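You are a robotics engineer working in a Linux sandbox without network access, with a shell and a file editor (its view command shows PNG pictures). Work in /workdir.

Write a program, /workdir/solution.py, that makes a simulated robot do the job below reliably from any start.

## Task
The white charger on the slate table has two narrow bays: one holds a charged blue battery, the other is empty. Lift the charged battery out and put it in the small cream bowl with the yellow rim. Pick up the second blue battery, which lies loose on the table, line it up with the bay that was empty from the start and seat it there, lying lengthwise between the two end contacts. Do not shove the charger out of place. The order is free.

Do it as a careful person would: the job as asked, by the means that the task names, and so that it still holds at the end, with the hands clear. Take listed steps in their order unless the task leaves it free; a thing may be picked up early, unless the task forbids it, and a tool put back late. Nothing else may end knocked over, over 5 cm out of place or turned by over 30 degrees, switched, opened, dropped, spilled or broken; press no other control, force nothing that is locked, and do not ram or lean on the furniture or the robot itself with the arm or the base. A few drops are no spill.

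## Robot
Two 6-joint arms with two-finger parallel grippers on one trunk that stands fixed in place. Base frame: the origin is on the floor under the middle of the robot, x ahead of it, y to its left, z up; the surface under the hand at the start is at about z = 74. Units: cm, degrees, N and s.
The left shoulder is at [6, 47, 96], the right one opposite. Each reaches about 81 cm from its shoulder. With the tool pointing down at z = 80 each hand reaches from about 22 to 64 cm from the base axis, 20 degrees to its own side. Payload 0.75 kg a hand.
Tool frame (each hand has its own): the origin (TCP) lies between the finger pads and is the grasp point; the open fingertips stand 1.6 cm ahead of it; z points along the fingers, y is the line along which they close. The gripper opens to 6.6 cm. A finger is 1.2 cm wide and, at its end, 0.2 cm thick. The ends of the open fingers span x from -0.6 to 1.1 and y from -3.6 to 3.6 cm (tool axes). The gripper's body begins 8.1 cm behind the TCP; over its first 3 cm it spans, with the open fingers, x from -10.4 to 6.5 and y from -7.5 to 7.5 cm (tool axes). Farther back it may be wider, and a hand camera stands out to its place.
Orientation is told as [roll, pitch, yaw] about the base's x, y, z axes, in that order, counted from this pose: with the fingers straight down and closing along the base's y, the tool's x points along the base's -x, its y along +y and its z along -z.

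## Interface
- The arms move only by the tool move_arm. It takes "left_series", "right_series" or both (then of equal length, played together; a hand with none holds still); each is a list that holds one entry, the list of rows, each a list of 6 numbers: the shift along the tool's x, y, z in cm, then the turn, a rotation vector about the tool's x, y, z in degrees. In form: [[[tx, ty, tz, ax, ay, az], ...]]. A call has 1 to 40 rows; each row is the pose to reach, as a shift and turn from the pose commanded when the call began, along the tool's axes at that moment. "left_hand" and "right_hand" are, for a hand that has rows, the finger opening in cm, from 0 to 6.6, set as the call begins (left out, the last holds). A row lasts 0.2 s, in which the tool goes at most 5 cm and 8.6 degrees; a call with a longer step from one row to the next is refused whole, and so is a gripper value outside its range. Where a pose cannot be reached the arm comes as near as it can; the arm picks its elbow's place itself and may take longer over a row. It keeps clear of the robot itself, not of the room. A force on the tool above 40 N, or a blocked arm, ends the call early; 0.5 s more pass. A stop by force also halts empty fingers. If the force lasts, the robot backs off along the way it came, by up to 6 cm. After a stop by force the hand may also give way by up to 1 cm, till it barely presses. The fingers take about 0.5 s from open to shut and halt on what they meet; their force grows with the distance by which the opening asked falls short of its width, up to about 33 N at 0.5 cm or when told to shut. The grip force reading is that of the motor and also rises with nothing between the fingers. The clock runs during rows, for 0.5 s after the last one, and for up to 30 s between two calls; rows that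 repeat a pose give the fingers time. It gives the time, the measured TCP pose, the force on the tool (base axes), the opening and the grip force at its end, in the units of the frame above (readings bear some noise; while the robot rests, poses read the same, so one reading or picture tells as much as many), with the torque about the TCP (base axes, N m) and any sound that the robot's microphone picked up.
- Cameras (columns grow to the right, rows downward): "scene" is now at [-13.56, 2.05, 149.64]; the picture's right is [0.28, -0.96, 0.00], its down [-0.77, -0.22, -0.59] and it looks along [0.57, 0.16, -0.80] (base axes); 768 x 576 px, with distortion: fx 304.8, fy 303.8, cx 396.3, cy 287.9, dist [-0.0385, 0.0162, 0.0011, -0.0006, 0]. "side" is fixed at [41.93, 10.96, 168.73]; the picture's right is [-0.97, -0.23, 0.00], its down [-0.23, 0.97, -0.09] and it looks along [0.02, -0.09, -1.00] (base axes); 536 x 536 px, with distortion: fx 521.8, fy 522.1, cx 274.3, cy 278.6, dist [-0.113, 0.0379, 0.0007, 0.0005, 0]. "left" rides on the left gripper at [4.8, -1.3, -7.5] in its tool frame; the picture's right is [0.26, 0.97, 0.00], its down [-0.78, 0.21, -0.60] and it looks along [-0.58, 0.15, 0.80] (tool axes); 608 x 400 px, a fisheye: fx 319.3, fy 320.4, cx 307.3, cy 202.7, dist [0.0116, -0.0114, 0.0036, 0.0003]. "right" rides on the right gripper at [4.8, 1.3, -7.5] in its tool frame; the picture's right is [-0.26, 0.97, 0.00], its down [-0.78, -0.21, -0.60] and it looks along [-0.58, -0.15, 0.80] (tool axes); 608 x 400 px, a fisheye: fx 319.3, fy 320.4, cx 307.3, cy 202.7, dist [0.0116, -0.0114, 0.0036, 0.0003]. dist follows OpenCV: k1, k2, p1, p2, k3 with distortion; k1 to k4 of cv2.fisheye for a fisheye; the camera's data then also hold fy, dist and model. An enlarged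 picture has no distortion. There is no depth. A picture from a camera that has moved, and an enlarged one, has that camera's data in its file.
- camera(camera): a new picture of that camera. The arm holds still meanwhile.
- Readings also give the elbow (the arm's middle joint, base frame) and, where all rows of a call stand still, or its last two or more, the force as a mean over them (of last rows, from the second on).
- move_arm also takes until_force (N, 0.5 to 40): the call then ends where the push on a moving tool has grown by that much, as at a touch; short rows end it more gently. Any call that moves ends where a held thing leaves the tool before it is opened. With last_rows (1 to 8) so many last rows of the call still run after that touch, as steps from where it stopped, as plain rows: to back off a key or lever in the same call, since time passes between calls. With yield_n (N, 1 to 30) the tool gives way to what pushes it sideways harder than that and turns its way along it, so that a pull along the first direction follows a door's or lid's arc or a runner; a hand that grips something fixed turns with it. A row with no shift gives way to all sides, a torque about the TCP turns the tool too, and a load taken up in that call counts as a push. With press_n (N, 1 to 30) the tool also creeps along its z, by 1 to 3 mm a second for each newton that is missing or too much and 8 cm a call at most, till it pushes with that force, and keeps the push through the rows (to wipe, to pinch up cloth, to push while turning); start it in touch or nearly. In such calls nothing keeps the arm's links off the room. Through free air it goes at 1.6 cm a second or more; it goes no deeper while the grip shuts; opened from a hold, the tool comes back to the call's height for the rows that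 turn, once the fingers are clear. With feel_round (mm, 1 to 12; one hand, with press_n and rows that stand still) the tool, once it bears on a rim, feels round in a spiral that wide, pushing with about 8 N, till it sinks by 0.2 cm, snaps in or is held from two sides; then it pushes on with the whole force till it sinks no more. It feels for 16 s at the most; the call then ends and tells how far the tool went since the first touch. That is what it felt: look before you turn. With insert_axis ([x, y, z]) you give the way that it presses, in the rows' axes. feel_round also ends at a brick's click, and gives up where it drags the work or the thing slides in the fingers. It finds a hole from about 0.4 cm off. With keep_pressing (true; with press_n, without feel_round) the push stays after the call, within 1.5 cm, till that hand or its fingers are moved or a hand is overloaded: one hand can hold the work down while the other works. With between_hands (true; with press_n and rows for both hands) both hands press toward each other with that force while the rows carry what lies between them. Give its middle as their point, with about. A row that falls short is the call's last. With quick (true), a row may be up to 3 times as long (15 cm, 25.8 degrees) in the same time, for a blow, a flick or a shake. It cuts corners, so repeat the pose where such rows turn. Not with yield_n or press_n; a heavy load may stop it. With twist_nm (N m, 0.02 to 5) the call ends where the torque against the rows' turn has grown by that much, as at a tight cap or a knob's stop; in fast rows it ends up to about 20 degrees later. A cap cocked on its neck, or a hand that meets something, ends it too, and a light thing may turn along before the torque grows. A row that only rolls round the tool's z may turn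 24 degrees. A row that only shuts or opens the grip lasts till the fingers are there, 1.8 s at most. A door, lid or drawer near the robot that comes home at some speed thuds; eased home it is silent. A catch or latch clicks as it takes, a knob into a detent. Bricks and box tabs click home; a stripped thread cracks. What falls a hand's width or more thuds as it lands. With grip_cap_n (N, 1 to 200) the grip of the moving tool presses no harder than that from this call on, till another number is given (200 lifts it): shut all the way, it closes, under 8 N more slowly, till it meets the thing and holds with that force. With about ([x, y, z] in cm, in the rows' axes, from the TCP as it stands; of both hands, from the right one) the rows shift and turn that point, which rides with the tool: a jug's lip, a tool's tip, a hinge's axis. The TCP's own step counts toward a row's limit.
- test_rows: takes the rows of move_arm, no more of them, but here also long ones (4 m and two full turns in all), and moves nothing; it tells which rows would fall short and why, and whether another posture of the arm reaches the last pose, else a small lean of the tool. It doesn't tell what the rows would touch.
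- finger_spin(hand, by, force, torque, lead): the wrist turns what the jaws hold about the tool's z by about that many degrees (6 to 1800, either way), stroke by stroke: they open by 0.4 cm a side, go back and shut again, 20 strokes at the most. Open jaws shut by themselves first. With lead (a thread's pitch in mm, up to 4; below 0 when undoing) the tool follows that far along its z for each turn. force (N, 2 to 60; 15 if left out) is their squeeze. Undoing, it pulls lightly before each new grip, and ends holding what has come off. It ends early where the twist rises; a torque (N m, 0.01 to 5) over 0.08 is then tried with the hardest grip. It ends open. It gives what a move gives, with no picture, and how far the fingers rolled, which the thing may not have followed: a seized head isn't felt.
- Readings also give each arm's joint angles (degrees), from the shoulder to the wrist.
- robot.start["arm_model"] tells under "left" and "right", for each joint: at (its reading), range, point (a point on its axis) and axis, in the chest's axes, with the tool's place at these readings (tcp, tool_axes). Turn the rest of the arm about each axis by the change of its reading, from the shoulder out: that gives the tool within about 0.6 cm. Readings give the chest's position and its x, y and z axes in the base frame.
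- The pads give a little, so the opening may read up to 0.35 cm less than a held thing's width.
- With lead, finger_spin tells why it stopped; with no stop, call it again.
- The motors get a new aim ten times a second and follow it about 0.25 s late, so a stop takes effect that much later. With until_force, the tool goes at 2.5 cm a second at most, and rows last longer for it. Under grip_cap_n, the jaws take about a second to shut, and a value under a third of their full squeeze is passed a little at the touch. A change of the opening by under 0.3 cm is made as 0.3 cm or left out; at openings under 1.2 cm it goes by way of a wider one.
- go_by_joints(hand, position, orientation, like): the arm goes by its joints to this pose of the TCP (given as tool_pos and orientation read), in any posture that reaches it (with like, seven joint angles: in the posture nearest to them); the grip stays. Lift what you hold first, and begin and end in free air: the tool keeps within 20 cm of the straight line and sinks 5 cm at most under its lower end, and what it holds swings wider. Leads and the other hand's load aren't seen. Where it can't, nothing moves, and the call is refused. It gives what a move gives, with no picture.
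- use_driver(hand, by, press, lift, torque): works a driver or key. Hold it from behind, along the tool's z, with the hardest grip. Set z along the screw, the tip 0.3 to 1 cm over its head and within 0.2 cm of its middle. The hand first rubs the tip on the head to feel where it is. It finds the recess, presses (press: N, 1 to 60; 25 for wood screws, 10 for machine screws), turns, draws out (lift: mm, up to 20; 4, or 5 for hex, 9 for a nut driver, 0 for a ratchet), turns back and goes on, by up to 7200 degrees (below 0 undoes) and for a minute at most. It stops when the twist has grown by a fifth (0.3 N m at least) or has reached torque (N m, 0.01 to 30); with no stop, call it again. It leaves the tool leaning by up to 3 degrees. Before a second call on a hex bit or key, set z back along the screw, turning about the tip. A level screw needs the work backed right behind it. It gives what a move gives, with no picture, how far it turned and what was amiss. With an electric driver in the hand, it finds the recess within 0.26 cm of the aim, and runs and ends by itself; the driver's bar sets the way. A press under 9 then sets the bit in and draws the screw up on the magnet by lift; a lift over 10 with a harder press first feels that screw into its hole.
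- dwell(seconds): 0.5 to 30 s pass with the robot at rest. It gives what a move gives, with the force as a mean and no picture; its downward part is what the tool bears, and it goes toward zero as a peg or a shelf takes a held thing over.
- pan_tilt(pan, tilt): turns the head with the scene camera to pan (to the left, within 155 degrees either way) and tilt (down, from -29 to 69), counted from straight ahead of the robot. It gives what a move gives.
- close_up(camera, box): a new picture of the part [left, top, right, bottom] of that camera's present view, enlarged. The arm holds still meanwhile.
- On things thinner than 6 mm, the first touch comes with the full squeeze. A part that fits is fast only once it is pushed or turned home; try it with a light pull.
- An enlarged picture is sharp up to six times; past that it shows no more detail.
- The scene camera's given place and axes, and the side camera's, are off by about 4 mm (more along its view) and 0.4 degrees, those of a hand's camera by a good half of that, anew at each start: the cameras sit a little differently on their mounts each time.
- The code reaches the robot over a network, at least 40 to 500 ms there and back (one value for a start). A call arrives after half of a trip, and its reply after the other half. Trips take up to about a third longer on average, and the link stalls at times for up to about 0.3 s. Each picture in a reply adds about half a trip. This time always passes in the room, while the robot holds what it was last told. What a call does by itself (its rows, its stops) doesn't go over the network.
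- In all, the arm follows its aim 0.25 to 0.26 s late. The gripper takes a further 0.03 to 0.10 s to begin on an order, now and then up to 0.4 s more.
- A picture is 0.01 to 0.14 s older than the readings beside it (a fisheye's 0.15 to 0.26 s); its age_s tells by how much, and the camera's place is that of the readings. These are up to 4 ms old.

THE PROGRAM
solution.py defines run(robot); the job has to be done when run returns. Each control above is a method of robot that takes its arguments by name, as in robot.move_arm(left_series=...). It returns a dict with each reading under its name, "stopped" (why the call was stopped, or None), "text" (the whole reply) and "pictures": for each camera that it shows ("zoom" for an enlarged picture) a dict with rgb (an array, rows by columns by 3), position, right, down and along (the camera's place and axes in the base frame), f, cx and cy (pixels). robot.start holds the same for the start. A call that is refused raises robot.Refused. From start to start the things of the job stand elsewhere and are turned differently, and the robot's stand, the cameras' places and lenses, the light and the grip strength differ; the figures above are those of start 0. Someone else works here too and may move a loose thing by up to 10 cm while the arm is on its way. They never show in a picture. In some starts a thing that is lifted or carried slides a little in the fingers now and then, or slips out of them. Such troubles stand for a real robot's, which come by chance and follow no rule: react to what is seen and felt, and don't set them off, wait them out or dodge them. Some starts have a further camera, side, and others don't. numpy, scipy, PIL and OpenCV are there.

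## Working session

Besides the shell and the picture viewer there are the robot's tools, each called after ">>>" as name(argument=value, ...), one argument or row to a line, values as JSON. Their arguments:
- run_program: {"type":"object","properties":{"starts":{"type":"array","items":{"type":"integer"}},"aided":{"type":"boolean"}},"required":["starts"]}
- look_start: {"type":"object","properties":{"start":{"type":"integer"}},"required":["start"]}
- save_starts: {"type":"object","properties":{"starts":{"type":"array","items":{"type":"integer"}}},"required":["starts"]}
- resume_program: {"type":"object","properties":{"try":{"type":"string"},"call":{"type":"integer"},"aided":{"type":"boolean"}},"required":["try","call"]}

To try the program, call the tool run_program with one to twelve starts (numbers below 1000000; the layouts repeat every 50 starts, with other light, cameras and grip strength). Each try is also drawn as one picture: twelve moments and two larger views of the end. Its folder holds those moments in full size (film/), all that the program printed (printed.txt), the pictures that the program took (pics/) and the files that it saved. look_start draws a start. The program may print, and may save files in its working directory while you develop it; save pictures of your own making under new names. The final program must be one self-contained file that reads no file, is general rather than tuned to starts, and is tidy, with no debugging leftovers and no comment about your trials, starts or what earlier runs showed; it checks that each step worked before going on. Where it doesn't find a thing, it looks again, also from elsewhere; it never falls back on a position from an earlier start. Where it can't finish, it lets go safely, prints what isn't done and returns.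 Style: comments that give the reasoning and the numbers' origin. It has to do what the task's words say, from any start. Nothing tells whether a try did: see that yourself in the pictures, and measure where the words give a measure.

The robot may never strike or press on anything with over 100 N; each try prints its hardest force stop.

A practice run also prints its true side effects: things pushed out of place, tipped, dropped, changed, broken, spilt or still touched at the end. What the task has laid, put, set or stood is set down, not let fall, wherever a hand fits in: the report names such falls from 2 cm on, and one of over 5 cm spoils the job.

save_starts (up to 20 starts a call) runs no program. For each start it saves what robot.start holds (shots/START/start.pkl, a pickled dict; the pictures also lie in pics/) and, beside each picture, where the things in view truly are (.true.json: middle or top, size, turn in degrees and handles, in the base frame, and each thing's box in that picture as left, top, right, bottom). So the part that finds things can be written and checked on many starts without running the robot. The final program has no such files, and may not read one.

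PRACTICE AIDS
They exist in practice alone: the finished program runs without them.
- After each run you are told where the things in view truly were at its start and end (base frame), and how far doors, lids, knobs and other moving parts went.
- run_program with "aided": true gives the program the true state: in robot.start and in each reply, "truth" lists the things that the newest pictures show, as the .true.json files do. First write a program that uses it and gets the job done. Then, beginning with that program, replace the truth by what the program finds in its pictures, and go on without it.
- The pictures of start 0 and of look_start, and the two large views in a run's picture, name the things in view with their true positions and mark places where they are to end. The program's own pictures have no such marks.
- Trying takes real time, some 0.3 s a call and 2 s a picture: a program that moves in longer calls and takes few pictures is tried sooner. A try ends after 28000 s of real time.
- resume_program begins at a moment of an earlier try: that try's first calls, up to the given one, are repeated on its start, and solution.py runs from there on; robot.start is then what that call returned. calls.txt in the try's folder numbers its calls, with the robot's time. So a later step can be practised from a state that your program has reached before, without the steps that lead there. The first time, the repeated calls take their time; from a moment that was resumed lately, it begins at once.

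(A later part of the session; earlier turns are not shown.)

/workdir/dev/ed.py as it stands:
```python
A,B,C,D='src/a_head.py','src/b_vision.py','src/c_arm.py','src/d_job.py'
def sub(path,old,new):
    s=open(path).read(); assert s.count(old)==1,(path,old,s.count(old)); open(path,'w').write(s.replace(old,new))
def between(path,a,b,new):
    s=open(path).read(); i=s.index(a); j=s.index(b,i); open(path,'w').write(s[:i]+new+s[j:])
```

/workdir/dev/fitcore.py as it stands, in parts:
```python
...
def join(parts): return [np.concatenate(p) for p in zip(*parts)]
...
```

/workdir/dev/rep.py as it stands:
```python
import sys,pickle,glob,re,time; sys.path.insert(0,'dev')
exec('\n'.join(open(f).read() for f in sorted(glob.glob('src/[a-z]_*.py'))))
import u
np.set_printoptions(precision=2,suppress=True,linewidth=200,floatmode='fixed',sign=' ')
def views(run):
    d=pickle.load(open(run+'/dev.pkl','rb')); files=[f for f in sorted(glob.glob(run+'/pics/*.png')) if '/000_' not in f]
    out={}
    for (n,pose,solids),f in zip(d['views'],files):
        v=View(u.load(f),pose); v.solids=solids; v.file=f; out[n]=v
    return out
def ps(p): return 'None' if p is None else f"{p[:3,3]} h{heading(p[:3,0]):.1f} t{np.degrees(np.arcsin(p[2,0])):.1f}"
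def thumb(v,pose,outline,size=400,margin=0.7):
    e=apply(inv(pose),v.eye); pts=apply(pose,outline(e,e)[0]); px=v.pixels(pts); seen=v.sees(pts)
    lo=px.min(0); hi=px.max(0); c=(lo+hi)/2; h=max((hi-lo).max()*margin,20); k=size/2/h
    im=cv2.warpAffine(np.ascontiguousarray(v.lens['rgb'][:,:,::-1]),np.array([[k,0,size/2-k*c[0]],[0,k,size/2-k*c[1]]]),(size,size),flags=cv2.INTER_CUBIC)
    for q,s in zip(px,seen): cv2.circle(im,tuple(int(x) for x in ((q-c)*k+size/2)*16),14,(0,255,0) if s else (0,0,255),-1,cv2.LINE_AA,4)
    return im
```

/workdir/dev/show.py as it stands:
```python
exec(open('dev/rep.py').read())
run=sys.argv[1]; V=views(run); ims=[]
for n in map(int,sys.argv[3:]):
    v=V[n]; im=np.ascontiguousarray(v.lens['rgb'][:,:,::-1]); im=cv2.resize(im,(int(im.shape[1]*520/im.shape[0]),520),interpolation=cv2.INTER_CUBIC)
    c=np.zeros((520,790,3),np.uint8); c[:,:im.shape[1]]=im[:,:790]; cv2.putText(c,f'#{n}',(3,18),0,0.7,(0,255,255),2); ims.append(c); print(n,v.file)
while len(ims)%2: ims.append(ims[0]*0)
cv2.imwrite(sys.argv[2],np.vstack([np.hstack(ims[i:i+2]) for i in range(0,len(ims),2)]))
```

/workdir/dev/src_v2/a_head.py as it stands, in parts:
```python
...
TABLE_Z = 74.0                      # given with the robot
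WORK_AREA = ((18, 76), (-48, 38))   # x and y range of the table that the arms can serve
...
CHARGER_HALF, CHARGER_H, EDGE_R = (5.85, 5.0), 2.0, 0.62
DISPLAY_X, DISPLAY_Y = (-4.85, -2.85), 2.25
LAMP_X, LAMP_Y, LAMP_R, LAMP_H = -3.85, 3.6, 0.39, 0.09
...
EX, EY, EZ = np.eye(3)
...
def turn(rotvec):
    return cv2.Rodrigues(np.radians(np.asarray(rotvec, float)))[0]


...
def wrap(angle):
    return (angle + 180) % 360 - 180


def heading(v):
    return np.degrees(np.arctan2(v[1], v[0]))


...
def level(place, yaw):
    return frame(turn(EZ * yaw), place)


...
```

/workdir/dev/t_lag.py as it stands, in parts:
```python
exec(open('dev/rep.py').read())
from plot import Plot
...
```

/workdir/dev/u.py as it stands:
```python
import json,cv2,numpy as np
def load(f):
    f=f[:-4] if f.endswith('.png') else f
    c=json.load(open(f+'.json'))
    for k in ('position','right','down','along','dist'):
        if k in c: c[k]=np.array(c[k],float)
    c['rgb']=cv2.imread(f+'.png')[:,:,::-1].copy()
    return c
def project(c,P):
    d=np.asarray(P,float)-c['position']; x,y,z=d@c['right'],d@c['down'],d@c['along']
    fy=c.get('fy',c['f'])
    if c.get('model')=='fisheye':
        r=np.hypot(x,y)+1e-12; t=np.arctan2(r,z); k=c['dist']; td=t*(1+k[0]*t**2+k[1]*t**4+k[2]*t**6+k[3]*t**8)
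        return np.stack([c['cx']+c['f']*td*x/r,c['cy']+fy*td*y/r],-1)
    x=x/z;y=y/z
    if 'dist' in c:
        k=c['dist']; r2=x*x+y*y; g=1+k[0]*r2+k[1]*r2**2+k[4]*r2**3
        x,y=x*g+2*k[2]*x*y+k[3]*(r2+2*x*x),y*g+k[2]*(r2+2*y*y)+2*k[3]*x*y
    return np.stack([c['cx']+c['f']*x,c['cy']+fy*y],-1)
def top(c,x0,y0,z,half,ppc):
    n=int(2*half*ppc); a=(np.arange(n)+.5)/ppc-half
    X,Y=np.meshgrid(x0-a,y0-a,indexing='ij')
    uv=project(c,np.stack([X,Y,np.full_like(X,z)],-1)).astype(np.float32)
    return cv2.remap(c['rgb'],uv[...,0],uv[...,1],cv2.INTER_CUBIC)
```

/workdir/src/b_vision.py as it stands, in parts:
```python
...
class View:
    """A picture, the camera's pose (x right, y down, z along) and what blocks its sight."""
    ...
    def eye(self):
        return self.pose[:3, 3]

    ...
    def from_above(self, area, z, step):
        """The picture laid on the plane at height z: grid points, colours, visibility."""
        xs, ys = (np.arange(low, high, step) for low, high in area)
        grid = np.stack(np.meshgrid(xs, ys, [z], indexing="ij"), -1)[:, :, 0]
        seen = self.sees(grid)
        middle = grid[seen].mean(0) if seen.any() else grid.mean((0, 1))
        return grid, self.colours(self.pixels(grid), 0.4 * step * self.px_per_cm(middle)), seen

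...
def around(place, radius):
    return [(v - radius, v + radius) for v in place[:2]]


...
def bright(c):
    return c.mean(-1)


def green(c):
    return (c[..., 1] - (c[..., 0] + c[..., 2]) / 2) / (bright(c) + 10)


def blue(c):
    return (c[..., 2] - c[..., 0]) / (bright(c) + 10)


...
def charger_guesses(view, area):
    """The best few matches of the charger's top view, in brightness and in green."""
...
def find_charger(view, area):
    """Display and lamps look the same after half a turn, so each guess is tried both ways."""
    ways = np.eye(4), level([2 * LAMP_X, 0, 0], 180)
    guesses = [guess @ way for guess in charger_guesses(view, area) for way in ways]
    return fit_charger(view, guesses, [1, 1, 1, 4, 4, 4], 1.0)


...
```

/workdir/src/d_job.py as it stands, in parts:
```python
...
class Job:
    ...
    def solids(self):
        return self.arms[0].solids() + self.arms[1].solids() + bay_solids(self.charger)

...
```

```bash
cd /workdir && cat > dev/t_g.py <<'E'
exec(open('dev/rep.py').read())
V=views('runs/015_start22')
for n in (11,12):
    v=V[n]; v=View(v.lens,None,v.solids[:4])
    area=around([44.6,-5],20)
    step, half = 0.4, 23
    grid, colours, seen = v.from_above(area, TABLE_Z + CHARGER_H, step)
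    maps = [np.where(seen, m, np.median(m[seen])).astype(np.float32)
            for m in (np.log(bright(colours) + 10), np.clip(green(colours), -0.05, 0.15))]
    im=np.hstack([colours[::-1,::-1,::-1].clip(0,255)]+[np.repeat(((m-m.min())/np.ptp(m)*255)[::-1,::-1,None],3,2) for m in maps]).astype(np.uint8)
    cv2.imwrite(f'/tmp/g{n}.png',cv2.resize(im,None,fx=5,fy=5,interpolation=cv2.INTER_NEAREST))
    offsets = np.stack(np.mgrid[-half:half + 1, -half:half + 1], -1) * step
    for yaw in range(0, 360, 12):
        x, y = np.moveaxis(offsets @ turn(EZ * yaw)[:2, :2], -1, 0)
        body = (abs(x) < CHARGER_HALF[0]) & (abs(y) < CHARGER_HALF[1])
        display = (x > DISPLAY_X[0]) & (x < DISPLAY_X[1]) & (abs(y) < DISPLAY_Y)
        lamps = np.hypot(x - LAMP_X, abs(y) - LAMP_Y) < LAMP_R + 0.1
        s = [cv2.matchTemplate(m, pattern.astype(np.float32), cv2.TM_CCOEFF_NORMED)
                    for m, pattern in zip(maps, (body - 0.3 * display - lamps, display))]
        score=sum(s); i, j = np.unravel_index(np.argmax(score), score.shape)
        print(n,yaw,grid[i+half,j+half],'%.2f %.2f %.2f'%(score[i,j],s[0][i,j],s[1][i,j]))
E
python3 dev/t_g.py | head -32
```

```text
11 0 [44.20 -3.40 76.00] 0.76 0.57 0.19
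11 12 [44.20 -3.40 76.00] 0.67 0.52 0.15
11 24 [43.40 -1.80 76.00] 0.62 0.49 0.13
11 36 [43.00 -1.40 76.00] 0.60 0.48 0.12
11 48 [43.40 -1.80 76.00] 0.57 0.48 0.09
11 60 [43.40 -1.80 76.00] 0.56 0.48 0.07
11 72 [43.00 -1.40 76.00] 0.51 0.44 0.07
11 84 [44.60 -2.20 76.00] 0.60 0.51 0.09
11 96 [43.80 -2.20 76.00] 0.64 0.56 0.08
11 108 [44.20 -2.20 76.00] 0.65 0.52 0.14
11 120 [44.20 -2.60 76.00] 0.63 0.50 0.13
11 132 [43.40 -3.00 76.00] 0.61 0.49 0.12
11 144 [43.40 -3.40 76.00] 0.58 0.48 0.10
11 156 [43.40 -3.40 76.00] 0.58 0.52 0.07
11 168 [43.80 -3.40 76.00] 0.59 0.57 0.02
11 180 [43.80 -3.80 76.00] 0.55 0.57 -0.02
11 192 [ 43.40   0.60  76.00] 0.58 0.44 0.14
11 204 [ 43.00   0.20  76.00] 0.63 0.44 0.19
11 216 [43.00 -0.20 76.00] 0.67 0.44 0.23
11 228 [42.60 -0.60 76.00] 0.73 0.45 0.28
11 240 [41.80 -1.00 76.00] 0.75 0.42 0.34
11 252 [43.40 -1.40 76.00] 0.80 0.45 0.35
11 264 [43.80 -1.80 76.00] 0.88 0.49 0.38
11 276 [43.80 -1.80 76.00] 0.94 0.54 0.40
11 288 [44.20 -1.40 76.00] 0.92 0.50 0.42
11 300 [43.00 -1.40 76.00] 0.83 0.48 0.35
11 312 [43.40 -1.00 76.00] 0.75 0.45 0.30
11 324 [43.00 -1.00 76.00] 0.63 0.43 0.20
11 336 [ 45.00   0.60  76.00] 0.57 0.32 0.25
11 348 [44.20 -3.40 76.00] 0.66 0.54 0.12
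12 0 [44.20 -3.40 76.00] 0.69 0.53 0.17
12 12 [44.20 -3.40 76.00] 0.61 0.48 0.13
```

View /tmp/g11.png

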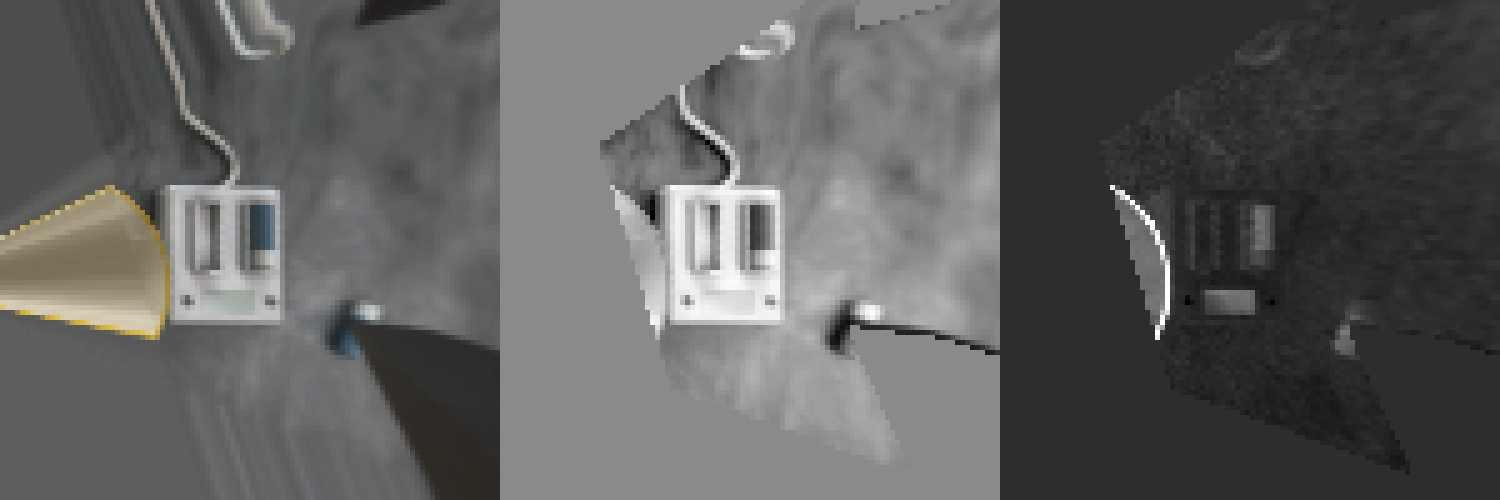

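```bash
cd /workdir && cp -r src dev/src_v3 && cat > /tmp/e.py <<'E'
exec(open('dev/ed.py').read())
between(B,'def charger_guesses','def find_charger','''def charger_guesses(view, area):
    """The best matches of the charger's top view, in brightness and in green, one for
    each of a few different headings."""
    step, half = 0.4, 23        # the pattern is 18 cm wide: the body and some table
    grid, colours, seen = view.from_above(area, TABLE_Z + CHARGER_H, step)
    if seen.sum() < 500:
        return []
    pure = green(colours) - abs(blue(colours)) / 2      # neither the rim's yellow nor a cell's teal
    maps = [np.where(seen, m, np.median(m[seen])).astype(np.float32)
            for m in (np.log(bright(colours) + 10), np.clip(pure, -0.02, 0.08))]
    offsets = np.stack(np.mgrid[-half:half + 1, -half:half + 1], -1) * step
    matches = []
    for yaw in range(0, 360, 6):
        x, y = np.moveaxis(offsets @ turn(EZ * yaw)[:2, :2], -1, 0)
        body = (abs(x) < CHARGER_HALF[0]) & (abs(y) < CHARGER_HALF[1])
        display = (x > DISPLAY_X[0]) & (x < DISPLAY_X[1]) & (abs(y) < DISPLAY_Y)
        lamps = np.hypot(x - LAMP_X, abs(y) - LAMP_Y) < LAMP_R + 0.1
        score = sum(cv2.matchTemplate(m, pattern.astype(np.float32), cv2.TM_CCOEFF_NORMED)
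                    for m, pattern in zip(maps, (body - 0.3 * display - lamps, display)))
        i, j = np.unravel_index(np.argmax(score), score.shape)
        matches.append((score[i, j], yaw, grid[i + half, j + half]))
    best = []
    for _, yaw, place in sorted(matches, key=lambda match: -match[0]):
        if all(abs(wrap(yaw - other)) > 40 for other, _ in best):
            best.append((yaw, place))
    return [level(place, yaw) for yaw, place in best[:4]]


''')
E
python3 /tmp/e.py && cat dev/u.py | head -40; ls dev; nproc
```

```text
import json,cv2,numpy as np
def load(f):
    f=f[:-4] if f.endswith('.png') else f
    c=json.load(open(f+'.json'))
    for k in ('position','right','down','along','dist'):
        if k in c: c[k]=np.array(c[k],float)
    c['rgb']=cv2.imread(f+'.png')[:,:,::-1].copy()
    return c
def project(c,P):
    d=np.asarray(P,float)-c['position']; x,y,z=d@c['right'],d@c['down'],d@c['along']
    fy=c.get('fy',c['f'])
    if c.get('model')=='fisheye':
        r=np.hypot(x,y)+1e-12; t=np.arctan2(r,z); k=c['dist']; td=t*(1+k[0]*t**2+k[1]*t**4+k[2]*t**6+k[3]*t**8)
        return np.stack([c['cx']+c['f']*td*x/r,c['cy']+fy*td*y/r],-1)
    x=x/z;y=y/z
    if 'dist' in c:
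        k=c['dist']; r2=x*x+y*y; g=1+k[0]*r2+k[1]*r2**2+k[4]*r2**3
        x,y=x*g+2*k[2]*x*y+k[3]*(r2+2*x*x),y*g+k[2]*(r2+2*y*y)+2*k[3]*x*y
    return np.stack([c['cx']+c['f']*x,c['cy']+fy*y],-1)
def top(c,x0,y0,z,half,ppc):
    n=int(2*half*ppc); a=(np.arange(n)+.5)/ppc-half
    X,Y=np.meshgrid(x0-a,y0-a,indexing='ij')
    uv=project(c,np.stack([X,Y,np.full_like(X,z)],-1)).astype(np.float32)
    return cv2.remap(c['rgb'],uv[...,0],uv[...,1],cv2.INTER_CUBIC)
a.png
an1.py
an2.py
an3.py
an4.py
b.png
base.py
bat.py
build.py
cat.py
chg.pkl
chg.py
ed.py
fing.py
fitcore.py
kin.py
m2.py
m_scene.png
m_side.png
mont.py
plot.py
probe3.py
probe4.py
rep.py
rows.pkl
show.py
src_v1
src_v2
src_v3
sumr.py
t_cam.py
t_el.py
t_fing.py
t_g.py
t_lag.py
t_mv.py
t_pk.py
t_plan.py
t_scene.py
t_sol.py
t_st.py
trace.py
u.py
2
```

```bash
cd /workdir && cat > dev/t_fc.py <<'E'
exec(open('dev/rep.py').read())
import ast
for run in sys.argv[1:]:
    V=views(run); T=open(run+'/dev.txt').read()
    c=np.array(ast.literal_eval(re.search(r"\('rger', (\[[^\]]*\])\)",T).group(1)))
    zs=[n for n,v in V.items() if 'zoom' in v.file]
    out=[]
    for n in zs[:3]+zs[-2:]:
        v=V[n]; head=v.eye[2]>130
        v=View(v.lens,None,[] if head else v.solids[:8])
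        area=WORK_AREA if head else around(c,20)
        t=time.time(); G=charger_guesses(v,area)
        rank=[k for k,g in enumerate(G) if abs(heading(g[:3,0]))<14 and np.linalg.norm(g[:2,3]-c)<5]
        p=find_charger(v,area)
        out.append(f"#{n}{'H' if head else ''} r{rank} "+('None' if p is None else f"d{np.linalg.norm(p[:2,3]-c):.1f} h{heading(p[:3,0]):.0f}")+f" {time.time()-t:.1f}s")
    print(run,' | '.join(out),flush=True)
E
(python3 dev/t_fc.py runs/014* > /tmp/o1.txt & python3 dev/t_fc.py runs/015* > /tmp/o2.txt; wait); cat /tmp/o1.txt /tmp/o2.txt
```

```text
runs/014_start0 #9H r[0] d0.3 h-0 0.4s | #11 r[0] d0.3 h2 0.4s | #12 r[0] d0.3 h2 0.4s | #69H r[0] d0.3 h0 0.4s | #71 r[0] d0.3 h2 0.4s
runs/014_start13 #9H r[0] d0.3 h-0 0.4s | #11 r[0] d0.4 h1 0.4s | #12 r[0] d0.3 h1 0.4s | #74H r[0] d0.2 h-0 0.4s | #76 r[0] d0.2 h0 0.4s
runs/014_start14 #9H r[0] d0.8 h0 0.4s | #11 r[0] d0.4 h1 0.4s | #12 r[0] d0.4 h1 0.4s | #93H r[0] d0.8 h0 0.4s | #95 r[0] d0.4 h1 0.4s
runs/014_start17 #9H r[0] d0.8 h0 0.4s | #11 r[0] d1.5 h-3 0.4s | #12 r[0] d1.5 h-3 0.4s | #87H r[0] d0.7 h1 0.4s | #89 r[0] d1.4 h-3 0.4s
runs/014_start18 #9H r[0] d0.4 h0 0.4s | #11 r[0] d0.9 h-0 0.4s | #12 r[0] d0.9 h-0 0.4s | #62H r[0] d0.4 h0 0.4s | #64 r[0] d1.2 h-0 0.4s
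runs/014_start2 #9H r[0] d0.4 h-0 0.4s | #11 r[0] d0.5 h-1 0.4s | #12 r[0] d0.5 h-1 0.4s | #81H r[0] d0.3 h-0 0.4s | #83 r[0] d0.5 h-1 0.4s
runs/014_start4 #9H r[0] d0.8 h0 0.4s | #11 r[0] d0.7 h3 0.4s | #12 r[0] d0.7 h3 0.4s | #63H r[0] d0.8 h0 0.4s | #65 r[0] d0.7 h3 0.4s
runs/014_start8 #9H r[0] d0.1 h0 0.4s | #11 r[0] d1.1 h2 0.4s | #12 r[0] d1.1 h2 0.4s | #90H r[0] d0.2 h0 0.4s | #92 r[0] d1.1 h2 0.4s
runs/015_start10 #9H r[0] d0.7 h0 0.4s | #11 r[0] d0.6 h-2 0.4s | #12 r[0] d0.6 h-2 0.4s | #95H r[0] d0.9 h0 0.4s | #97 r[0] d0.6 h-2 0.4s
runs/015_start11 #9H r[0] d0.8 h0 0.4s | #11 r[0] d0.2 h1 0.4s | #12 r[0] d0.3 h1 0.4s | #97H r[0] d0.8 h2 0.4s | #99 r[0] d0.4 h2 0.4s
runs/015_start12 #9H r[0] d0.8 h-0 0.4s | #11 r[0] d0.7 h3 0.4s | #12 r[0] d0.7 h3 0.4s | #96H r[0] d0.8 h-0 0.4s | #98 r[0] d0.6 h3 0.4s
runs/015_start15 #9H r[0] d0.8 h0 0.4s | #11 r[0] d1.1 h2 0.4s | #12 r[0] d1.1 h2 0.4s | #216 r[0] d1.1 h1 0.4s | #219H r[0] d0.5 h0 0.4s
runs/015_start16 #9H r[0] d0.9 h0 0.4s | #11 r[0] d0.5 h-1 0.4s | #12 r[0] d0.5 h-1 0.4s | #107H r[0] d0.9 h0 0.4s | #109 r[0] d0.4 h-0 0.4s
runs/015_start19 #9H r[0] d0.3 h0 0.4s | #11 r[0] d2.5 h-7 0.4s | #13 r[0] d2.2 h-7 0.4s | #97H r[0] d0.6 h-1 0.4s | #99 r[0] d1.6 h-9 0.4s
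runs/015_start20 #9H r[0] d1.6 h1 0.4s | #11 r[0] d0.3 h-4 0.4s | #12 r[0] d0.3 h-4 0.4s | #92H r[0] d1.9 h0 0.4s | #94 r[0] d0.4 h-4 0.4s
runs/015_start21 #9H r[0] d0.8 h0 0.4s | #11 r[0] d0.1 h0 0.4s | #12 r[0] d0.1 h0 0.4s | #88H r[0] d0.8 h0 0.4s | #90 r[0] d0.1 h0 0.4s
runs/015_start22 #9H r[0] d0.6 h-0 0.4s | #11 r[0] d0.9 h-1 0.4s | #12 r[0] d0.9 h-1 0.4s | #77 r[0] d0.9 h-1 0.4s | #78 r[0] d0.9 h-1 0.4s
runs/015_start23 #9H r[0] d1.0 h0 0.4s | #11 r[0] d1.0 h3 0.4s | #12 r[0] d1.0 h3 0.4s | #90H r[0] d1.0 h0 0.4s | #92 r[0] d1.0 h3 0.4s
runs/015_start24 #9H r[0] d1.0 h0 0.4s | #11 r[0] d0.9 h3 0.4s | #12 r[0] d0.9 h3 0.4s | #85H r[0] d1.0 h0 0.4s | #87 r[0] d0.9 h3 0.4s
runs/015_start9 #9H r[0] d0.5 h0 0.4s | #11 r[0] d0.5 h-4 0.4s | #12 r[0] d0.5 h-4 0.4s | #89H r[0] d0.3 h0 0.4s | #91 r[0] d0.5 h-4 0.4s
```

```bash
cd /workdir && awk '$1>100 && $1<215' runs/015_start15/dev.txt | cut -c1-230 | grep -v "inch\|fit#.*charger" | head -90
```

```text
 110.9   travel right to [ 29.93   0.07  76.56] err [ 0.12  0.31  0.58  0.62 -0.42 -0.13] q [ 57  42  81  20  51 -75] 
 110.9       truth [([29.7, -0.1, 77.2], 29.0, 7), ([46.3, -2.5, 76.7], -91.0, 9)] [('bowl', [37.0, 17.4]), ('rger', [44.7, -4.8])]
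 110.9     fit#62 cell 82/98 [ 30.13   0.29  77.12] h119.8 t0.1 moved [ 0.01 -0.02  0.03 -0.16 -0.09 -0.05]
 110.9     fit#62 cell 82/98 [ 30.13   0.29  77.12] h119.8 t0.1 moved [ 0.01 -0.02  0.03 -0.16 -0.09 -0.05]
 110.9   check_hold held [ 0.12 -0.02 -0.02] axis [-0.96  0.00  0.26] open 1.27 
 114.5   move right err [ 0.09 -0.00  0.13  0.04 -0.03 -0.21] 
 116.3   set_fingers right 2.2 -> 2.28 F 0.0 
 120.0       truth [([29.6, -0.3, 74.7], 30.0, 9), ([46.3, -2.5, 76.7], -91.0, 9)] [('bowl', [37.0, 17.4]), ('rger', [44.7, -4.8])]
 120.0     cells#66 ['[ 30.01   0.18  74.65] h120.0 t0.0 L0.97']
 120.0     fit#66 cell 95/98 [ 30.02   0.07  74.58] h120.0 t0.5 moved [ 0.01 -0.11 -0.07  0.41  0.24 -0.03]
 120.0     fit#66 cell 95/98 [ 30.02   0.07  74.58] h120.0 t0.5 moved [ 0.01 -0.11 -0.07  0.41  0.24 -0.03]
 120.0     fit#66 cell 59/98 [ 29.34   1.27  74.50] h-60.1 t-0.3 moved [-0.02 -0.04 -0.14  0.29  0.17 -0.09]
 120.0 CARRY charged
 120.0   plan left grip axis [ 1.00 -0.00 -0.09] pitch 5 roll 0 
 126.7   travel right to [ 36.00 -36.00 104.00] err [ 0.08 -0.15 -0.04 -0.12 -0.02 -0.23] q [18 -7 99  3 89 16] 
 126.7 PICK charged left
 127.7   set_fingers left 3.0 -> 3.0 F 0.1 
 133.5   travel left to [ 29.81   0.43  80.16] err [-0.04  0.09 -0.04  0.16  0.27 -0.02] q [ 62  39  79   4  57   1] 
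 133.5       truth [([29.6, -0.3, 74.7], 30.0, 9), ([46.3, -2.5, 76.7], -91.0, 9)] [('bowl', [37.0, 17.4]), ('rger', [44.7, -4.8])]
 133.5     cells#70 ['[ 30.27   0.01  74.58] h120.0 t0.0 L0.89']
 133.5     fit#70 cell 81/98 [30.18 -0.16 74.22] h119.4 t-2.9 moved [-0.08 -0.16 -0.36 -2.54 -1.46 -0.65]
 133.5     fit#70 cell 85/98 [30.17 -0.14 74.25] h119.4 t-2.8 moved [ 0.03 -0.36 -0.32 -2.40 -1.38 -0.62]
 133.5     fit#70 cell 71/98 [ 29.54   0.99  74.19] h-60.7 t1.8 moved [ 0.04 -0.36 -0.39 -1.58 -0.91 -0.75]
 137.2   move left err [-0.03  0.06  0.05  0.33 -0.14 -0.15] 
 137.2       truth [([34.1, 7.7, 74.7], 97.0, 123), ([46.3, -2.5, 76.7], -91.0, 9)] [('bowl', [37.0, 17.4]), ('rger', [44.7, -4.8])]
 137.2     fit#72 cell 1/98 [30.18 -0.15 74.26] h119.4 t-2.8 moved [ 0.01 -0.01  0.01 -0.02 -0.01  0.01]
 137.2     fit#72 cell 1/98 [30.18 -0.15 74.26] h119.4 t-2.8 moved [ 0.01 -0.01  0.01 -0.02 -0.01  0.01]
 137.2 LET_GO charged left
 137.2 TROUBLE Trouble('the cell is not where it was expected')
 137.2 SURVEY
 143.8   travel left to [  36.00   36.00  104.00] err [-0.01 -0.03 -0.02 -0.32 -0.16 -0.12] q [ 18  -8 100   4  87  17] 
 143.8       truth [([34.1, 7.7, 74.7], 97.0, 123), ([46.3, -2.5, 76.7], -91.0, 9)] [('bowl', [37.0, 17.4]), ('rger', [44.7, -4.8])]
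 143.8       truth [([34.1, 7.7, 74.7], 97.0, 123), ([46.3, -2.5, 76.7], -91.0, 9)] [('bowl', [37.0, 17.4]), ('rger', [44.7, -4.8])]
 143.8     bowl#75 [ 37.00  17.75  74.00] h0.0 t0.0
 150.3   travel left to [ 46.99   9.15  90.95] err [ 0.02  0.06  0.02  0.21  0.06  0.06] q [ 31  29  80  37  55 -74] 
 150.3       truth [([34.1, 7.7, 74.7], 97.0, 123), ([46.3, -2.5, 76.7], -91.0, 9)] [('bowl', [37.0, 17.4]), ('rger', [44.7, -4.8])]
 150.3   correct left by [ 0.02  0.05  0.00  0.05  0.02  0.01] off [ 0.52  0.13  0.01 -3.98  1.38  1.23] shift [ 0.09 -0.89  0.04] 
 150.3     cells#77 ['[46.74 -2.44 76.72] h0.0 t0.0 L1.00']
 150.3     fit#77 cell 60/70 [46.66 -2.29 76.72] h-0.4 t-0.0 moved [-0.09  0.14  0.00  0.00  0.00 -0.39]
 150.3     fit#77 cell 60/70 [46.66 -2.29 76.72] h-0.4 t-0.0 moved [-0.09  0.14  0.00  0.00  0.00 -0.39]
 150.3     cells#75 ['[ 34.50   7.85  74.72] h8.0 t0.0 L0.89', '[48.41 -2.42 74.72] h0.0 t0.0 L0.82']
 150.3   survey charger [45.06 -4.68 76.00] h0.4 t0.0 bowl [ 37.00  17.75  74.00] h0.0 t0.0 loose [46.66 -2.29 76.72] h-0.4 t-0.0 charged [ 34.50   7.85  74.72] h8.0 t0.0 missing set() 
 150.3 CARRY charged
 150.3   plan None 
 150.3   plan left grip axis [-0.71  0.00  0.71] pitch 45 roll 15 
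 150.3 PICK charged left
 152.7   set_fingers left 3.0 -> 3.0 F 0.0 
 164.6   travel left to [ 30.87   6.26  79.08] err [-0.03  0.04 -0.04 -0.13  0.21  0.07] q [ 77  42  89 -46  67 106] 
 164.6       truth [([34.1, 7.7, 74.7], 97.0, 123), ([46.3, -2.5, 76.7], -91.0, 9)] [('bowl', [37.0, 17.4]), ('rger', [44.7, -4.8])]
 164.6     cells#81 []
 164.6     fit#81 cell 72/98 [ 34.94   8.38  74.47] h8.2 t-0.2 moved [ 0.44  0.53 -0.25 -0.03  0.20  0.19]
 164.6     fit#81 cell 73/98 [ 34.90   8.36  74.49] h8.4 t-0.3 moved [ 0.69  0.30 -0.22 -0.06  0.28 -4.64]
 164.6     fit#81 cell 42/98 [ 36.21   8.56  74.46] h-171.8 t-0.2 moved [ 0.73  0.21 -0.25  0.04 -0.19 -4.82]
 168.7   move left err [-0.03 -0.05 -0.10 -0.23  0.04 -0.19] 
 168.7       truth [([34.1, 7.7, 74.7], 97.0, 123), ([46.3, -2.5, 76.7], -91.0, 9)] [('bowl', [37.0, 17.4]), ('rger', [44.7, -4.8])]
 168.7     fit#83 cell 75/91 [ 34.85   8.36  74.50] h7.4 t0.0 moved [-0.05 -0.00  0.01  0.04 -0.33 -0.94]
 168.7     fit#83 cell 75/91 [ 34.85   8.36  74.50] h7.4 t0.0 moved [-0.05 -0.00  0.01  0.04 -0.33 -0.94]
 170.9   move left err [-0.02  0.06 -0.14 -0.01  0.04  0.20] 
 170.9       truth [([34.1, 7.7, 74.7], 97.0, 123), ([46.3, -2.5, 76.7], -91.0, 9)] [('bowl', [37.0, 17.4]), ('rger', [44.7, -4.8])]
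 170.9     fit#85 cell 65/98 [ 34.75   8.36  74.46] h11.1 t-5.0 moved [-0.10 -0.00 -0.04 -0.66  5.04  3.62]
 170.9     fit#85 cell 67/98 [ 34.75   8.36  74.46] h11.1 t-5.1 moved [-0.35 -0.03 -0.04 -0.66  5.06  3.65]
 177.0       truth [([34.1, 7.7, 74.7], 97.0, 123), ([46.3, -2.5, 76.7], -91.0, 9)] [('bowl', [37.0, 17.4]), ('rger', [44.7, -4.8])]
 177.0     fit#88 cell 27/98 [ 34.74   8.30  74.45] h10.1 t-6.1 moved [-0.01 -0.05 -0.00 -0.28  1.01 -0.92]
 177.0     fit#88 cell 27/98 [ 34.74   8.30  74.45] h10.1 t-6.1 moved [-0.01 -0.05 -0.00 -0.28  1.01 -0.92]
 177.0 LET_GO charged left
 177.0 TROUBLE Trouble('the cell is not where it was expected')
 177.0 SURVEY
 183.7   travel left to [  36.00   36.00  104.00] err [-0.09 -0.00 -0.03 -0.10  0.01 -0.06] q [ 18  -8 100   4  87  17] 
 183.7       truth [([34.1, 7.7, 74.7], 97.0, 123), ([46.3, -2.5, 76.7], -91.0, 9)] [('bowl', [37.0, 17.4])]
 183.7       truth [([34.1, 7.7, 74.7], 97.0, 123), ([46.3, -2.5, 76.7], -91.0, 9)] [('bowl', [37.0, 17.4])]
 183.7     bowl#91 [ 37.00  17.75  74.00] h0.0 t0.0
 189.6   travel left to [ 43.36   8.98  90.95] err [ 0.04  0.06  0.18  0.07  0.05  0.14] q [ 37  20  95  34  40 -57] 
 189.6       truth [([34.1, 7.7, 74.7], 97.0, 123), ([46.3, -2.5, 76.7], -91.0, 9)] [('bowl', [37.0, 17.4]), ('rger', [44.7, -4.8])]
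 189.6   correct left by [-0.06 -0.21  0.11 -0.41 -0.10 -0.07] off [ 0.56  0.15  0.04 -3.41  1.12  0.76] shift [ 0.02 -0.83  0.00] 
 189.6     cells#93 ['[46.76 -2.44 76.72] h0.0 t0.0 L1.00']
 189.6     fit#93 cell 56/70 [46.63 -2.31 76.71] h-0.1 t-0.0 moved [-0.13  0.13 -0.00  0.00  0.01 -0.08]
 189.6     fit#93 cell 56/70 [46.63 -2.31 76.71] h-0.1 t-0.0 moved [-0.13  0.13 -0.00  0.00  0.01 -0.08]
 189.6     cells#91 ['[ 34.50   7.85  74.72] h8.0 t0.0 L0.90', '[48.21 -2.40 74.72] h0.0 t0.0 L0.79']
 189.6   survey charger [45.06 -4.68 76.00] h0.5 t0.0 bowl [ 37.00  17.75  74.00] h0.0 t0.0 loose [46.63 -2.31 76.71] h-0.1 t-0.0 charged [ 34.50   7.85  74.72] h8.0 t0.0 missing set() 
 189.6 CARRY charged
 189.6   plan None 
 189.6   plan right grip axis [-0.71  0.00  0.71] pitch 45 roll 15 
 195.7   travel left to [  36.00   36.00  104.00] err [ 0.03  0.08  0.03 -0.08  0.00  0.03] q [18 -8 99  4 87 18] 
 195.7 PICK charged right
 196.7   set_fingers right 3.0 -> 2.98 F 0.1 
 205.3   travel right to [ 30.87   6.26  79.08] err [-0.10  0.10  0.10  0.34  0.20  0.02] q [ 77  43  87 -65  40 124] 
 205.3       truth [([34.1, 7.7, 74.7], 97.0, 123), ([46.3, -2.5, 76.7], -91.0, 9)] [('bowl', [37.0, 17.4]), ('rger', [44.7, -4.8])]
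 205.3     cells#97 []
 205.3     fit#97 cell 59/98 [ 34.83   7.98  74.34] h8.0 t-7.1 moved [ 0.33  0.13 -0.38 -0.99  7.04 -0.02]
 205.3     fit#97 cell 59/98 [ 34.83   7.98  74.34] h8.0 t-7.1 moved [ 0.33  0.13 -0.38 -0.99  7.04 -0.02]
```

```bash
cd /workdir && python3 dev/show.py runs/015_start15 /tmp/a.png 81 85 88 97; cat > dev/moved.py <<'E'
import sys,re,ast,numpy as np
for run in sys.argv[1:]:
    T=open(run+'/dev.txt').read().splitlines(); last=None; phase=''; held=False; others={}
    for l in T:
        if re.search(r' (PICK|SEAT|PUT_IN_BOWL|LAY_DOWN|SURVEY)',l): phase=l[7:].strip()
        if 'set_fingers' in l: held=l.split()[3]=='0'; last=None
        if 'truth' in l and '] [' in l:
            k=l.index('] ['); cells=ast.literal_eval(l[l.index('truth')+5:k+1].strip()); others.update(dict(ast.literal_eval(l[k+2:])))
            if len(cells)==2:
                if last and not held:
                    for a,b in zip(last,cells):
                        d=np.linalg.norm(np.subtract(a[0],b[0]))
                        if d>1.0: print(run,l[:7],phase,a[:2],'->',b[:2],'d%.1f'%d,'bowl %.1f'%np.linalg.norm(np.subtract(b[0][:2],others['bowl'])),'chg',np.round(np.subtract(b[0][:2],others['rger']),1))
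                last=cells
E
python3 dev/moved.py runs/01[2345]*
```

```text
81 runs/015_start15/pics/102_left.png
85 runs/015_start15/pics/107_left.png
88 runs/015_start15/pics/110_left.png
97 runs/015_start15/pics/121_right.pngTraceback (most recent call last):
  File "/workdir/dev/moved.py", line 3, in <module>
    T=open(run+'/dev.txt').read().splitlines(); last=None; phase=''; held=False; others={}
      ~~~~^^^^^^^^^^^^^^^^
FileNotFoundError: [Errno 2] No such file or directory: 'runs/013_start0/dev.txt'
```

View /tmp/a.png

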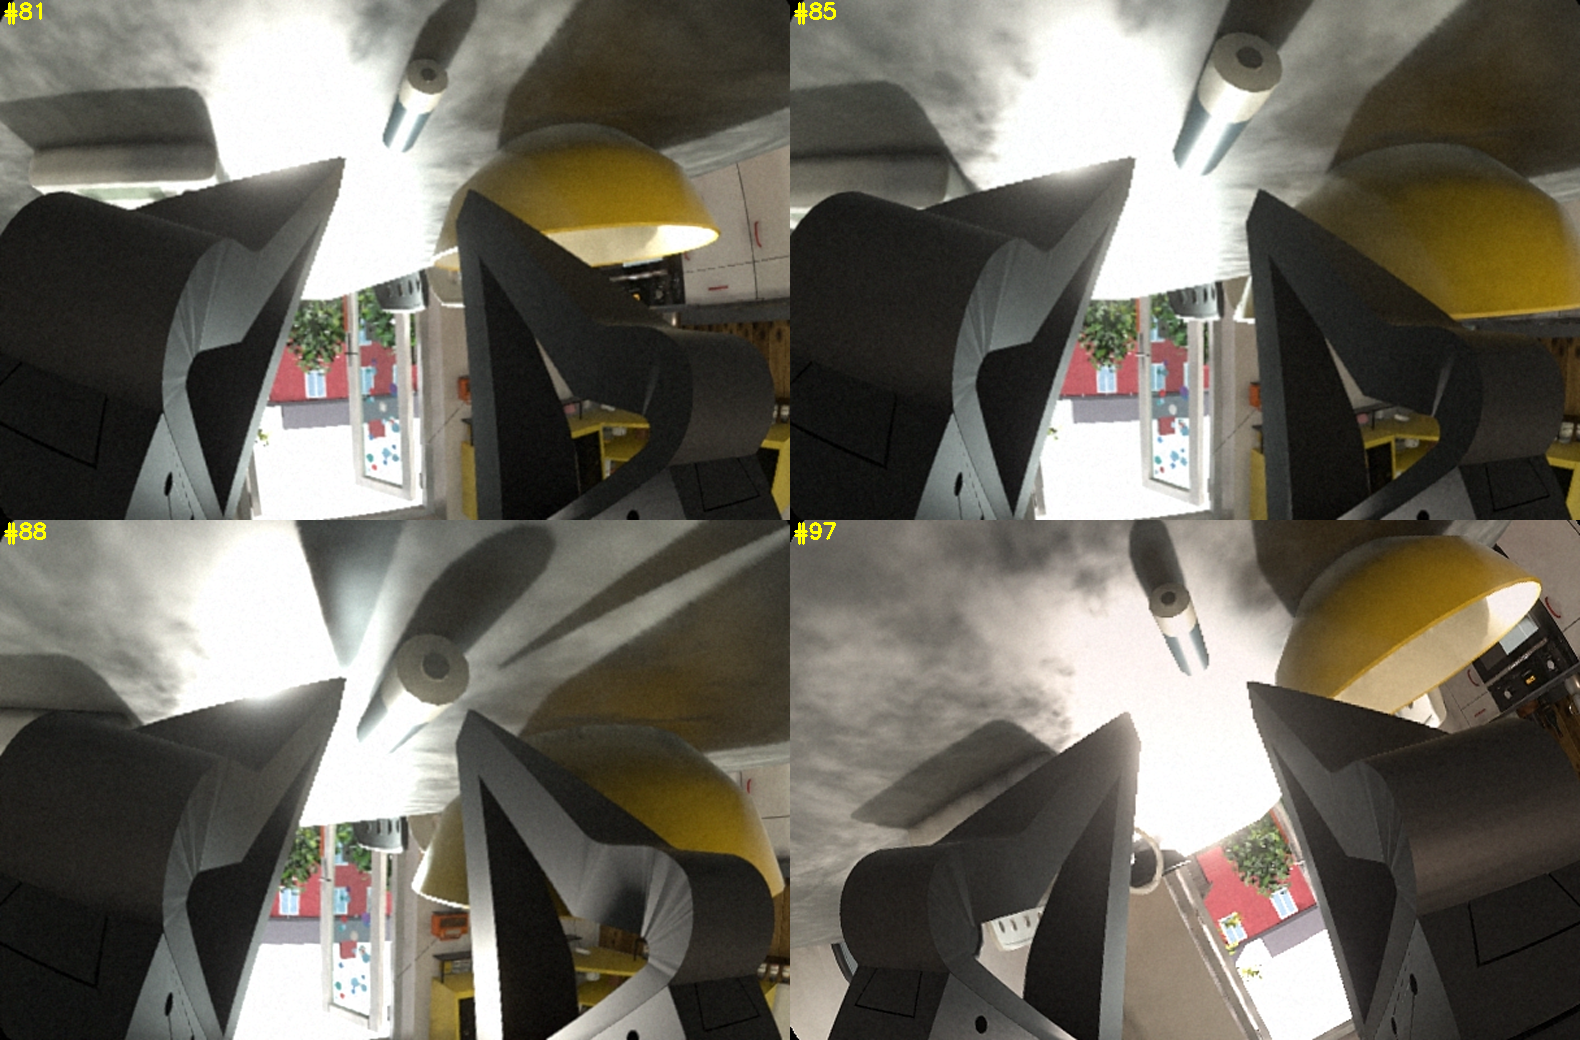

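```bash
cd /workdir && python3 dev/moved.py runs/01[245]*; grep -h "plan\|TROUBLE" runs/015_start15/dev.txt | cut -c1-120
```

```text
runs/015_start15  137.2  PICK charged left ([29.6, -0.3, 74.7], 30.0) -> ([34.1, 7.7, 74.7], 97.0) d9.2 bowl 10.1 chg [-10.6  12.5]
  17.4   plan right grip axis [-0.94  0.00  0.34] pitch 20 roll 0 
  76.1   plan None 
  76.1   plan right grip axis [-0.97  0.00  0.26] pitch 15 roll 0 
 120.0   plan left grip axis [ 1.00 -0.00 -0.09] pitch 5 roll 0 
 137.2 TROUBLE Trouble('the cell is not where it was expected')
 150.3   plan None 
 150.3   plan left grip axis [-0.71  0.00  0.71] pitch 45 roll 15 
 177.0 TROUBLE Trouble('the cell is not where it was expected')
 189.6   plan None 
 189.6   plan right grip axis [-0.71  0.00  0.71] pitch 45 roll 15 
 216.2 TROUBLE Trouble('the cell is not where it was expected')
 231.6   plan None 
 231.6   plan left grip axis [-0.71  0.00  0.71] pitch 45 roll 15 
 255.2 TROUBLE Trouble('the cell is not where it was expected')
 268.4   plan None 
 268.4   plan right grip axis [-0.71  0.00  0.71] pitch 45 roll 15 
 284.7 TROUBLE Trouble('the cell is not where it was expected')
 308.2   plan None 
 308.2   plan None 
 308.2 TROUBLE Trouble('the charged cell is out of reach')
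 327.1   plan left grip axis [-0.97  0.00  0.26] pitch 15 roll -15 
 339.4   plan None 
 339.4   plan left grip axis [-0.71  0.00  0.71] pitch 45 roll 15 
 365.7 TROUBLE Trouble('the cell is not where it was expected')
 389.1   plan None 
 389.1   plan None 
 389.1 TROUBLE Trouble('the charged cell is out of reach')
 409.7   plan None 
 409.7   plan None 
 409.7 TROUBLE Trouble('the charged cell is out of reach')
 430.1   plan None 
 430.1   plan None 
 430.1 TROUBLE Trouble('the charged cell is out of reach')
 449.2   plan left grip axis [-0.94  0.00  0.34] pitch 20 roll -15 
 461.5   plan None 
 461.5   plan right grip axis [-0.71  0.00  0.71] pitch 45 roll 15 
 483.1 TROUBLE Trouble('the cell is not where it was expected')
 507.1   plan None 
 507.1   plan None 
 507.1 TROUBLE Trouble('the charged cell is out of reach')
```

```bash
cd /workdir && ls shots/0 shots/0/pics 2>/dev/null; python3 - <<'E'
import json,glob,numpy as np
for n in range(40):
    f=glob.glob(f'shots/{n}/**/*scene*.true.json',recursive=True)
    T=json.load(open(f[0]))
    T=T if isinstance(T,list) else T.get('things',T)
    d={}
    for t in T:
        k=t['name']
        p=t.get('centre',t.get('top'))
        d.setdefault(k,[]).append((p,t.get('yaw')))
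    if n==0: print(d)
    b=[v for k,v in d.items() if k.endswith('bowl') and 'small' in k or 'cream' in k]
    c=[v for k,v in d.items() if k.endswith('charger')]
    r=[x for k,v in d.items() if k.startswith('rech') for x in v]
    print(n,'chg',c[0][0][0][:2] if c else None,'bowl',b[0][0][0][:2] if b else None,'loose',[(x[0][:2],x[1]) for x in r if x[0][2]<75.5])
E
```

```text
shots/0:
pics
start.pkl

shots/0/pics:
000_left.json
000_left.png
000_left.true.json
000_right.json
000_right.png
000_right.true.json
000_scene.json
000_scene.png
000_scene.true.json
000_side.json
000_side.png
000_side.true.json
{'rechargeable cell': [([51.3, -2.1, 76.7], -90.0), ([54.9, -17.5, 74.7], -171.0)], 'small mixing bowl': [([48.9, 20.9, 76.8], -68.0)], 'left charger bay': [([51.2, 2.2, 76.0], -90.0)], 'cell charger': [([49.7, 0.0, 75.6], -90.0)], 'cell charger cord': [([62.6, 1.6, 77.2], None)]}
0 chg [49.7, 0.0] bowl [48.9, 20.9] loose [([54.9, -17.5], -171.0)]
1 chg [44.6, -5.0] bowl [35.8, 13.7] loose [([39.6, -27.8], 141.0)]
2 chg [54.6, -5.0] bowl [37.5, 9.5] loose [([57.7, -15.2], -26.0)]
3 chg [44.7, -10.0] bowl [27.2, 7.5] loose [([32.0, -28.8], 44.0)]
4 chg [49.7, 0.0] bowl [34.0, 24.3] loose [([42.3, -23.8], -95.0)]
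5 chg [44.7, -5.0] bowl [48.7, 11.8] loose [([25.6, -19.7], -150.0)]
6 chg [49.6, -10.0] bowl [44.3, 14.9] loose [([58.3, -26.9], 90.0)]
7 chg [44.6, -5.0] bowl [40.5, 19.8] loose [([36.5, -32.7], 169.0)]
8 chg [49.6, -10.0] bowl [53.6, 11.5] loose [([54.8, -34.6], 60.0)]
9 chg [49.7, -5.0] bowl [37.8, 21.7] loose [([47.8, -29.8], -18.0)]
10 chg [49.6, -5.0] bowl [38.9, 15.7] loose [([38.1, -32.6], 46.0)]
11 chg [44.6, -5.0] bowl [44.6, 17.3] loose [([48.0, -16.9], -79.0)]
12 chg [44.7, -10.0] bowl [48.6, 10.9] loose [([53.4, -31.4], 176.0)]
13 chg [44.6, -5.0] bowl [34.1, 10.8] loose [([34.4, -23.7], 127.0)]
14 chg [49.7, 0.0] bowl [36.6, 18.9] loose [([56.8, -15.9], 57.0)]
15 chg [44.6, -5.0] bowl [37.0, 17.4] loose [([36.3, -29.5], -151.0)]
16 chg [44.6, -10.0] bowl [45.2, 13.8] loose [([51.3, -18.8], -28.0)]
17 chg [49.6, -5.0] bowl [38.6, 22.3] loose [([35.2, -17.8], -54.0)]
18 chg [49.7, 0.0] bowl [45.9, 20.9] loose [([55.0, -19.2], 115.0)]
19 chg [44.6, -5.0] bowl [38.2, 22.2] loose [([44.0, -24.0], -36.0)]
20 chg [44.7, -5.0] bowl [46.1, 12.2] loose [([46.7, -22.5], 87.0)]
21 chg [49.6, -5.0] bowl [43.4, 16.7] loose [([57.1, -14.9], 105.0)]
22 chg [44.6, -5.0] bowl [42.7, 10.4] loose [([38.1, -18.3], 63.0)]
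23 chg [44.6, -5.0] bowl [35.7, 17.9] loose [([42.8, -17.3], 10.0)]
24 chg [49.7, -5.0] bowl [35.9, 19.1] loose [([59.2, -22.2], -138.0)]
25 chg [49.7, 0.0] bowl [45.3, 20.5] loose [([39.0, -16.0], -69.0)]
26 chg [44.7, -5.0] bowl [33.7, 20.6] loose [([30.6, -10.2], -166.0)]
27 chg [44.6, -5.0] bowl [42.7, 15.7] loose [([47.9, -22.0], 141.0)]
28 chg [49.6, -5.0] bowl [41.0, 21.6] loose [([60.0, -20.4], 2.0)]
29 chg [44.6, -5.0] bowl [34.9, 19.0] loose [([38.8, -22.5], 161.0)]
30 chg [49.6, -5.0] bowl [40.0, 23.3] loose [([33.5, -23.8], -124.0)]
31 chg [44.6, -5.0] bowl [43.9, 10.4] loose [([44.4, -19.4], 27.0)]
32 chg [44.6, -10.0] bowl [43.2, 17.0] loose [([32.7, -17.3], 150.0)]
33 chg [44.6, -5.0] bowl [40.1, 21.4] loose [([31.6, -24.1], 125.0)]
34 chg [44.7, 0.0] bowl [47.4, 20.2] loose [([40.1, -16.8], -165.0)]
35 chg [49.6, -10.0] bowl [53.5, 14.8] loose [([41.2, -25.0], -33.0)]
36 chg [49.7, 0.0] bowl [35.2, 16.3] loose [([34.9, -20.1], 154.0)]
37 chg [44.6, -5.0] bowl [44.5, 20.9] loose [([26.7, -21.5], 73.0)]
38 chg [49.6, -10.0] bowl [34.8, 4.9] loose [([40.7, -30.7], 146.0)]
39 chg [44.6, -5.0] bowl [33.0, 12.3] loose [([48.0, -28.7], 89.0)]
```

```bash
cd /workdir && cat > dev/moved.py <<'E'
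import sys,re,ast,numpy as np,os
for run in sys.argv[1:]:
    if not os.path.exists(run+'/dev.txt'): continue
    T=open(run+'/dev.txt').read().splitlines(); last=None; phase=''; held=False; others={}
    for l in T:
        if re.search(r' (PICK|SEAT|PUT_IN_BOWL|LAY_DOWN|SURVEY)',l): phase=l[7:].strip()
        if 'set_fingers' in l:
            if held or l.split()[3]=='0': last=None
            held=l.split()[3]=='0'
        if 'truth' in l and '] [' in l:
            k=l.index('] ['); cells=ast.literal_eval(l[l.index('truth')+5:k+1].strip()); others.update(dict(ast.literal_eval(l[k+2:])))
            cells=[c for c in cells if c[0][2]<75]
            if len(cells)==1 and not held:
                a,b=last,cells[0]
                if a:
                        d=np.linalg.norm(np.subtract(a[0],b[0]))
                        if d>1.0: print(run,l[:7],phase,a[:2],'->',b[:2],'d%.1f'%d,'bowl %.1f'%np.linalg.norm(np.subtract(b[0][:2],others['bowl'])),'chg',np.round(np.subtract(b[0][:2],others['rger']),1))
                last=b
E
python3 dev/moved.py runs/0*
```

```text
runs/014_start0   30.4  PICK loose right ([54.9, -17.5, 74.7], -171.0) -> ([57.8, -21.7, 74.7], -156.0) d5.1 bowl 43.5 chg [  8.1 -21.7]
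runs/014_start13   31.8  PICK loose right ([34.4, -23.7, 74.7], 127.0) -> ([25.3, -27.8, 74.7], 126.0) d10.0 bowl 39.6 chg [-19.3 -22.8]
runs/014_start14   39.6  PICK loose right ([56.8, -15.9, 74.7], 57.0) -> ([60.2, -24.2, 74.7], -153.0) d9.0 bowl 49.1 chg [ 10.5 -24.2]
runs/014_start2   32.9  PICK loose right ([57.7, -15.2, 74.7], -26.0) -> ([47.8, -16.3, 74.7], 109.0) d10.0 bowl 27.8 chg [ -6.8 -11.3]
runs/015_start11   35.1  PICK loose right ([48.0, -16.9, 74.7], -79.0) -> ([47.1, -25.6, 74.7], -130.0) d8.7 bowl 43.0 chg [  2.5 -20.6]
runs/015_start12   39.6  PICK loose right ([53.4, -31.4, 74.7], 176.0) -> ([56.4, -39.9, 74.7], -6.0) d9.0 bowl 51.4 chg [ 11.7 -29.9]
runs/015_start15  137.2  PICK charged left ([29.6, -0.3, 74.7], 30.0) -> ([34.1, 7.7, 74.7], 97.0) d9.2 bowl 10.1 chg [-10.6  12.5]
runs/015_start19  150.8  PICK charged left ([29.7, -0.1, 74.7], -90.0) -> ([24.3, -6.2, 74.7], 97.0) d8.1 bowl 31.6 chg [-20.4  -1.2]
```

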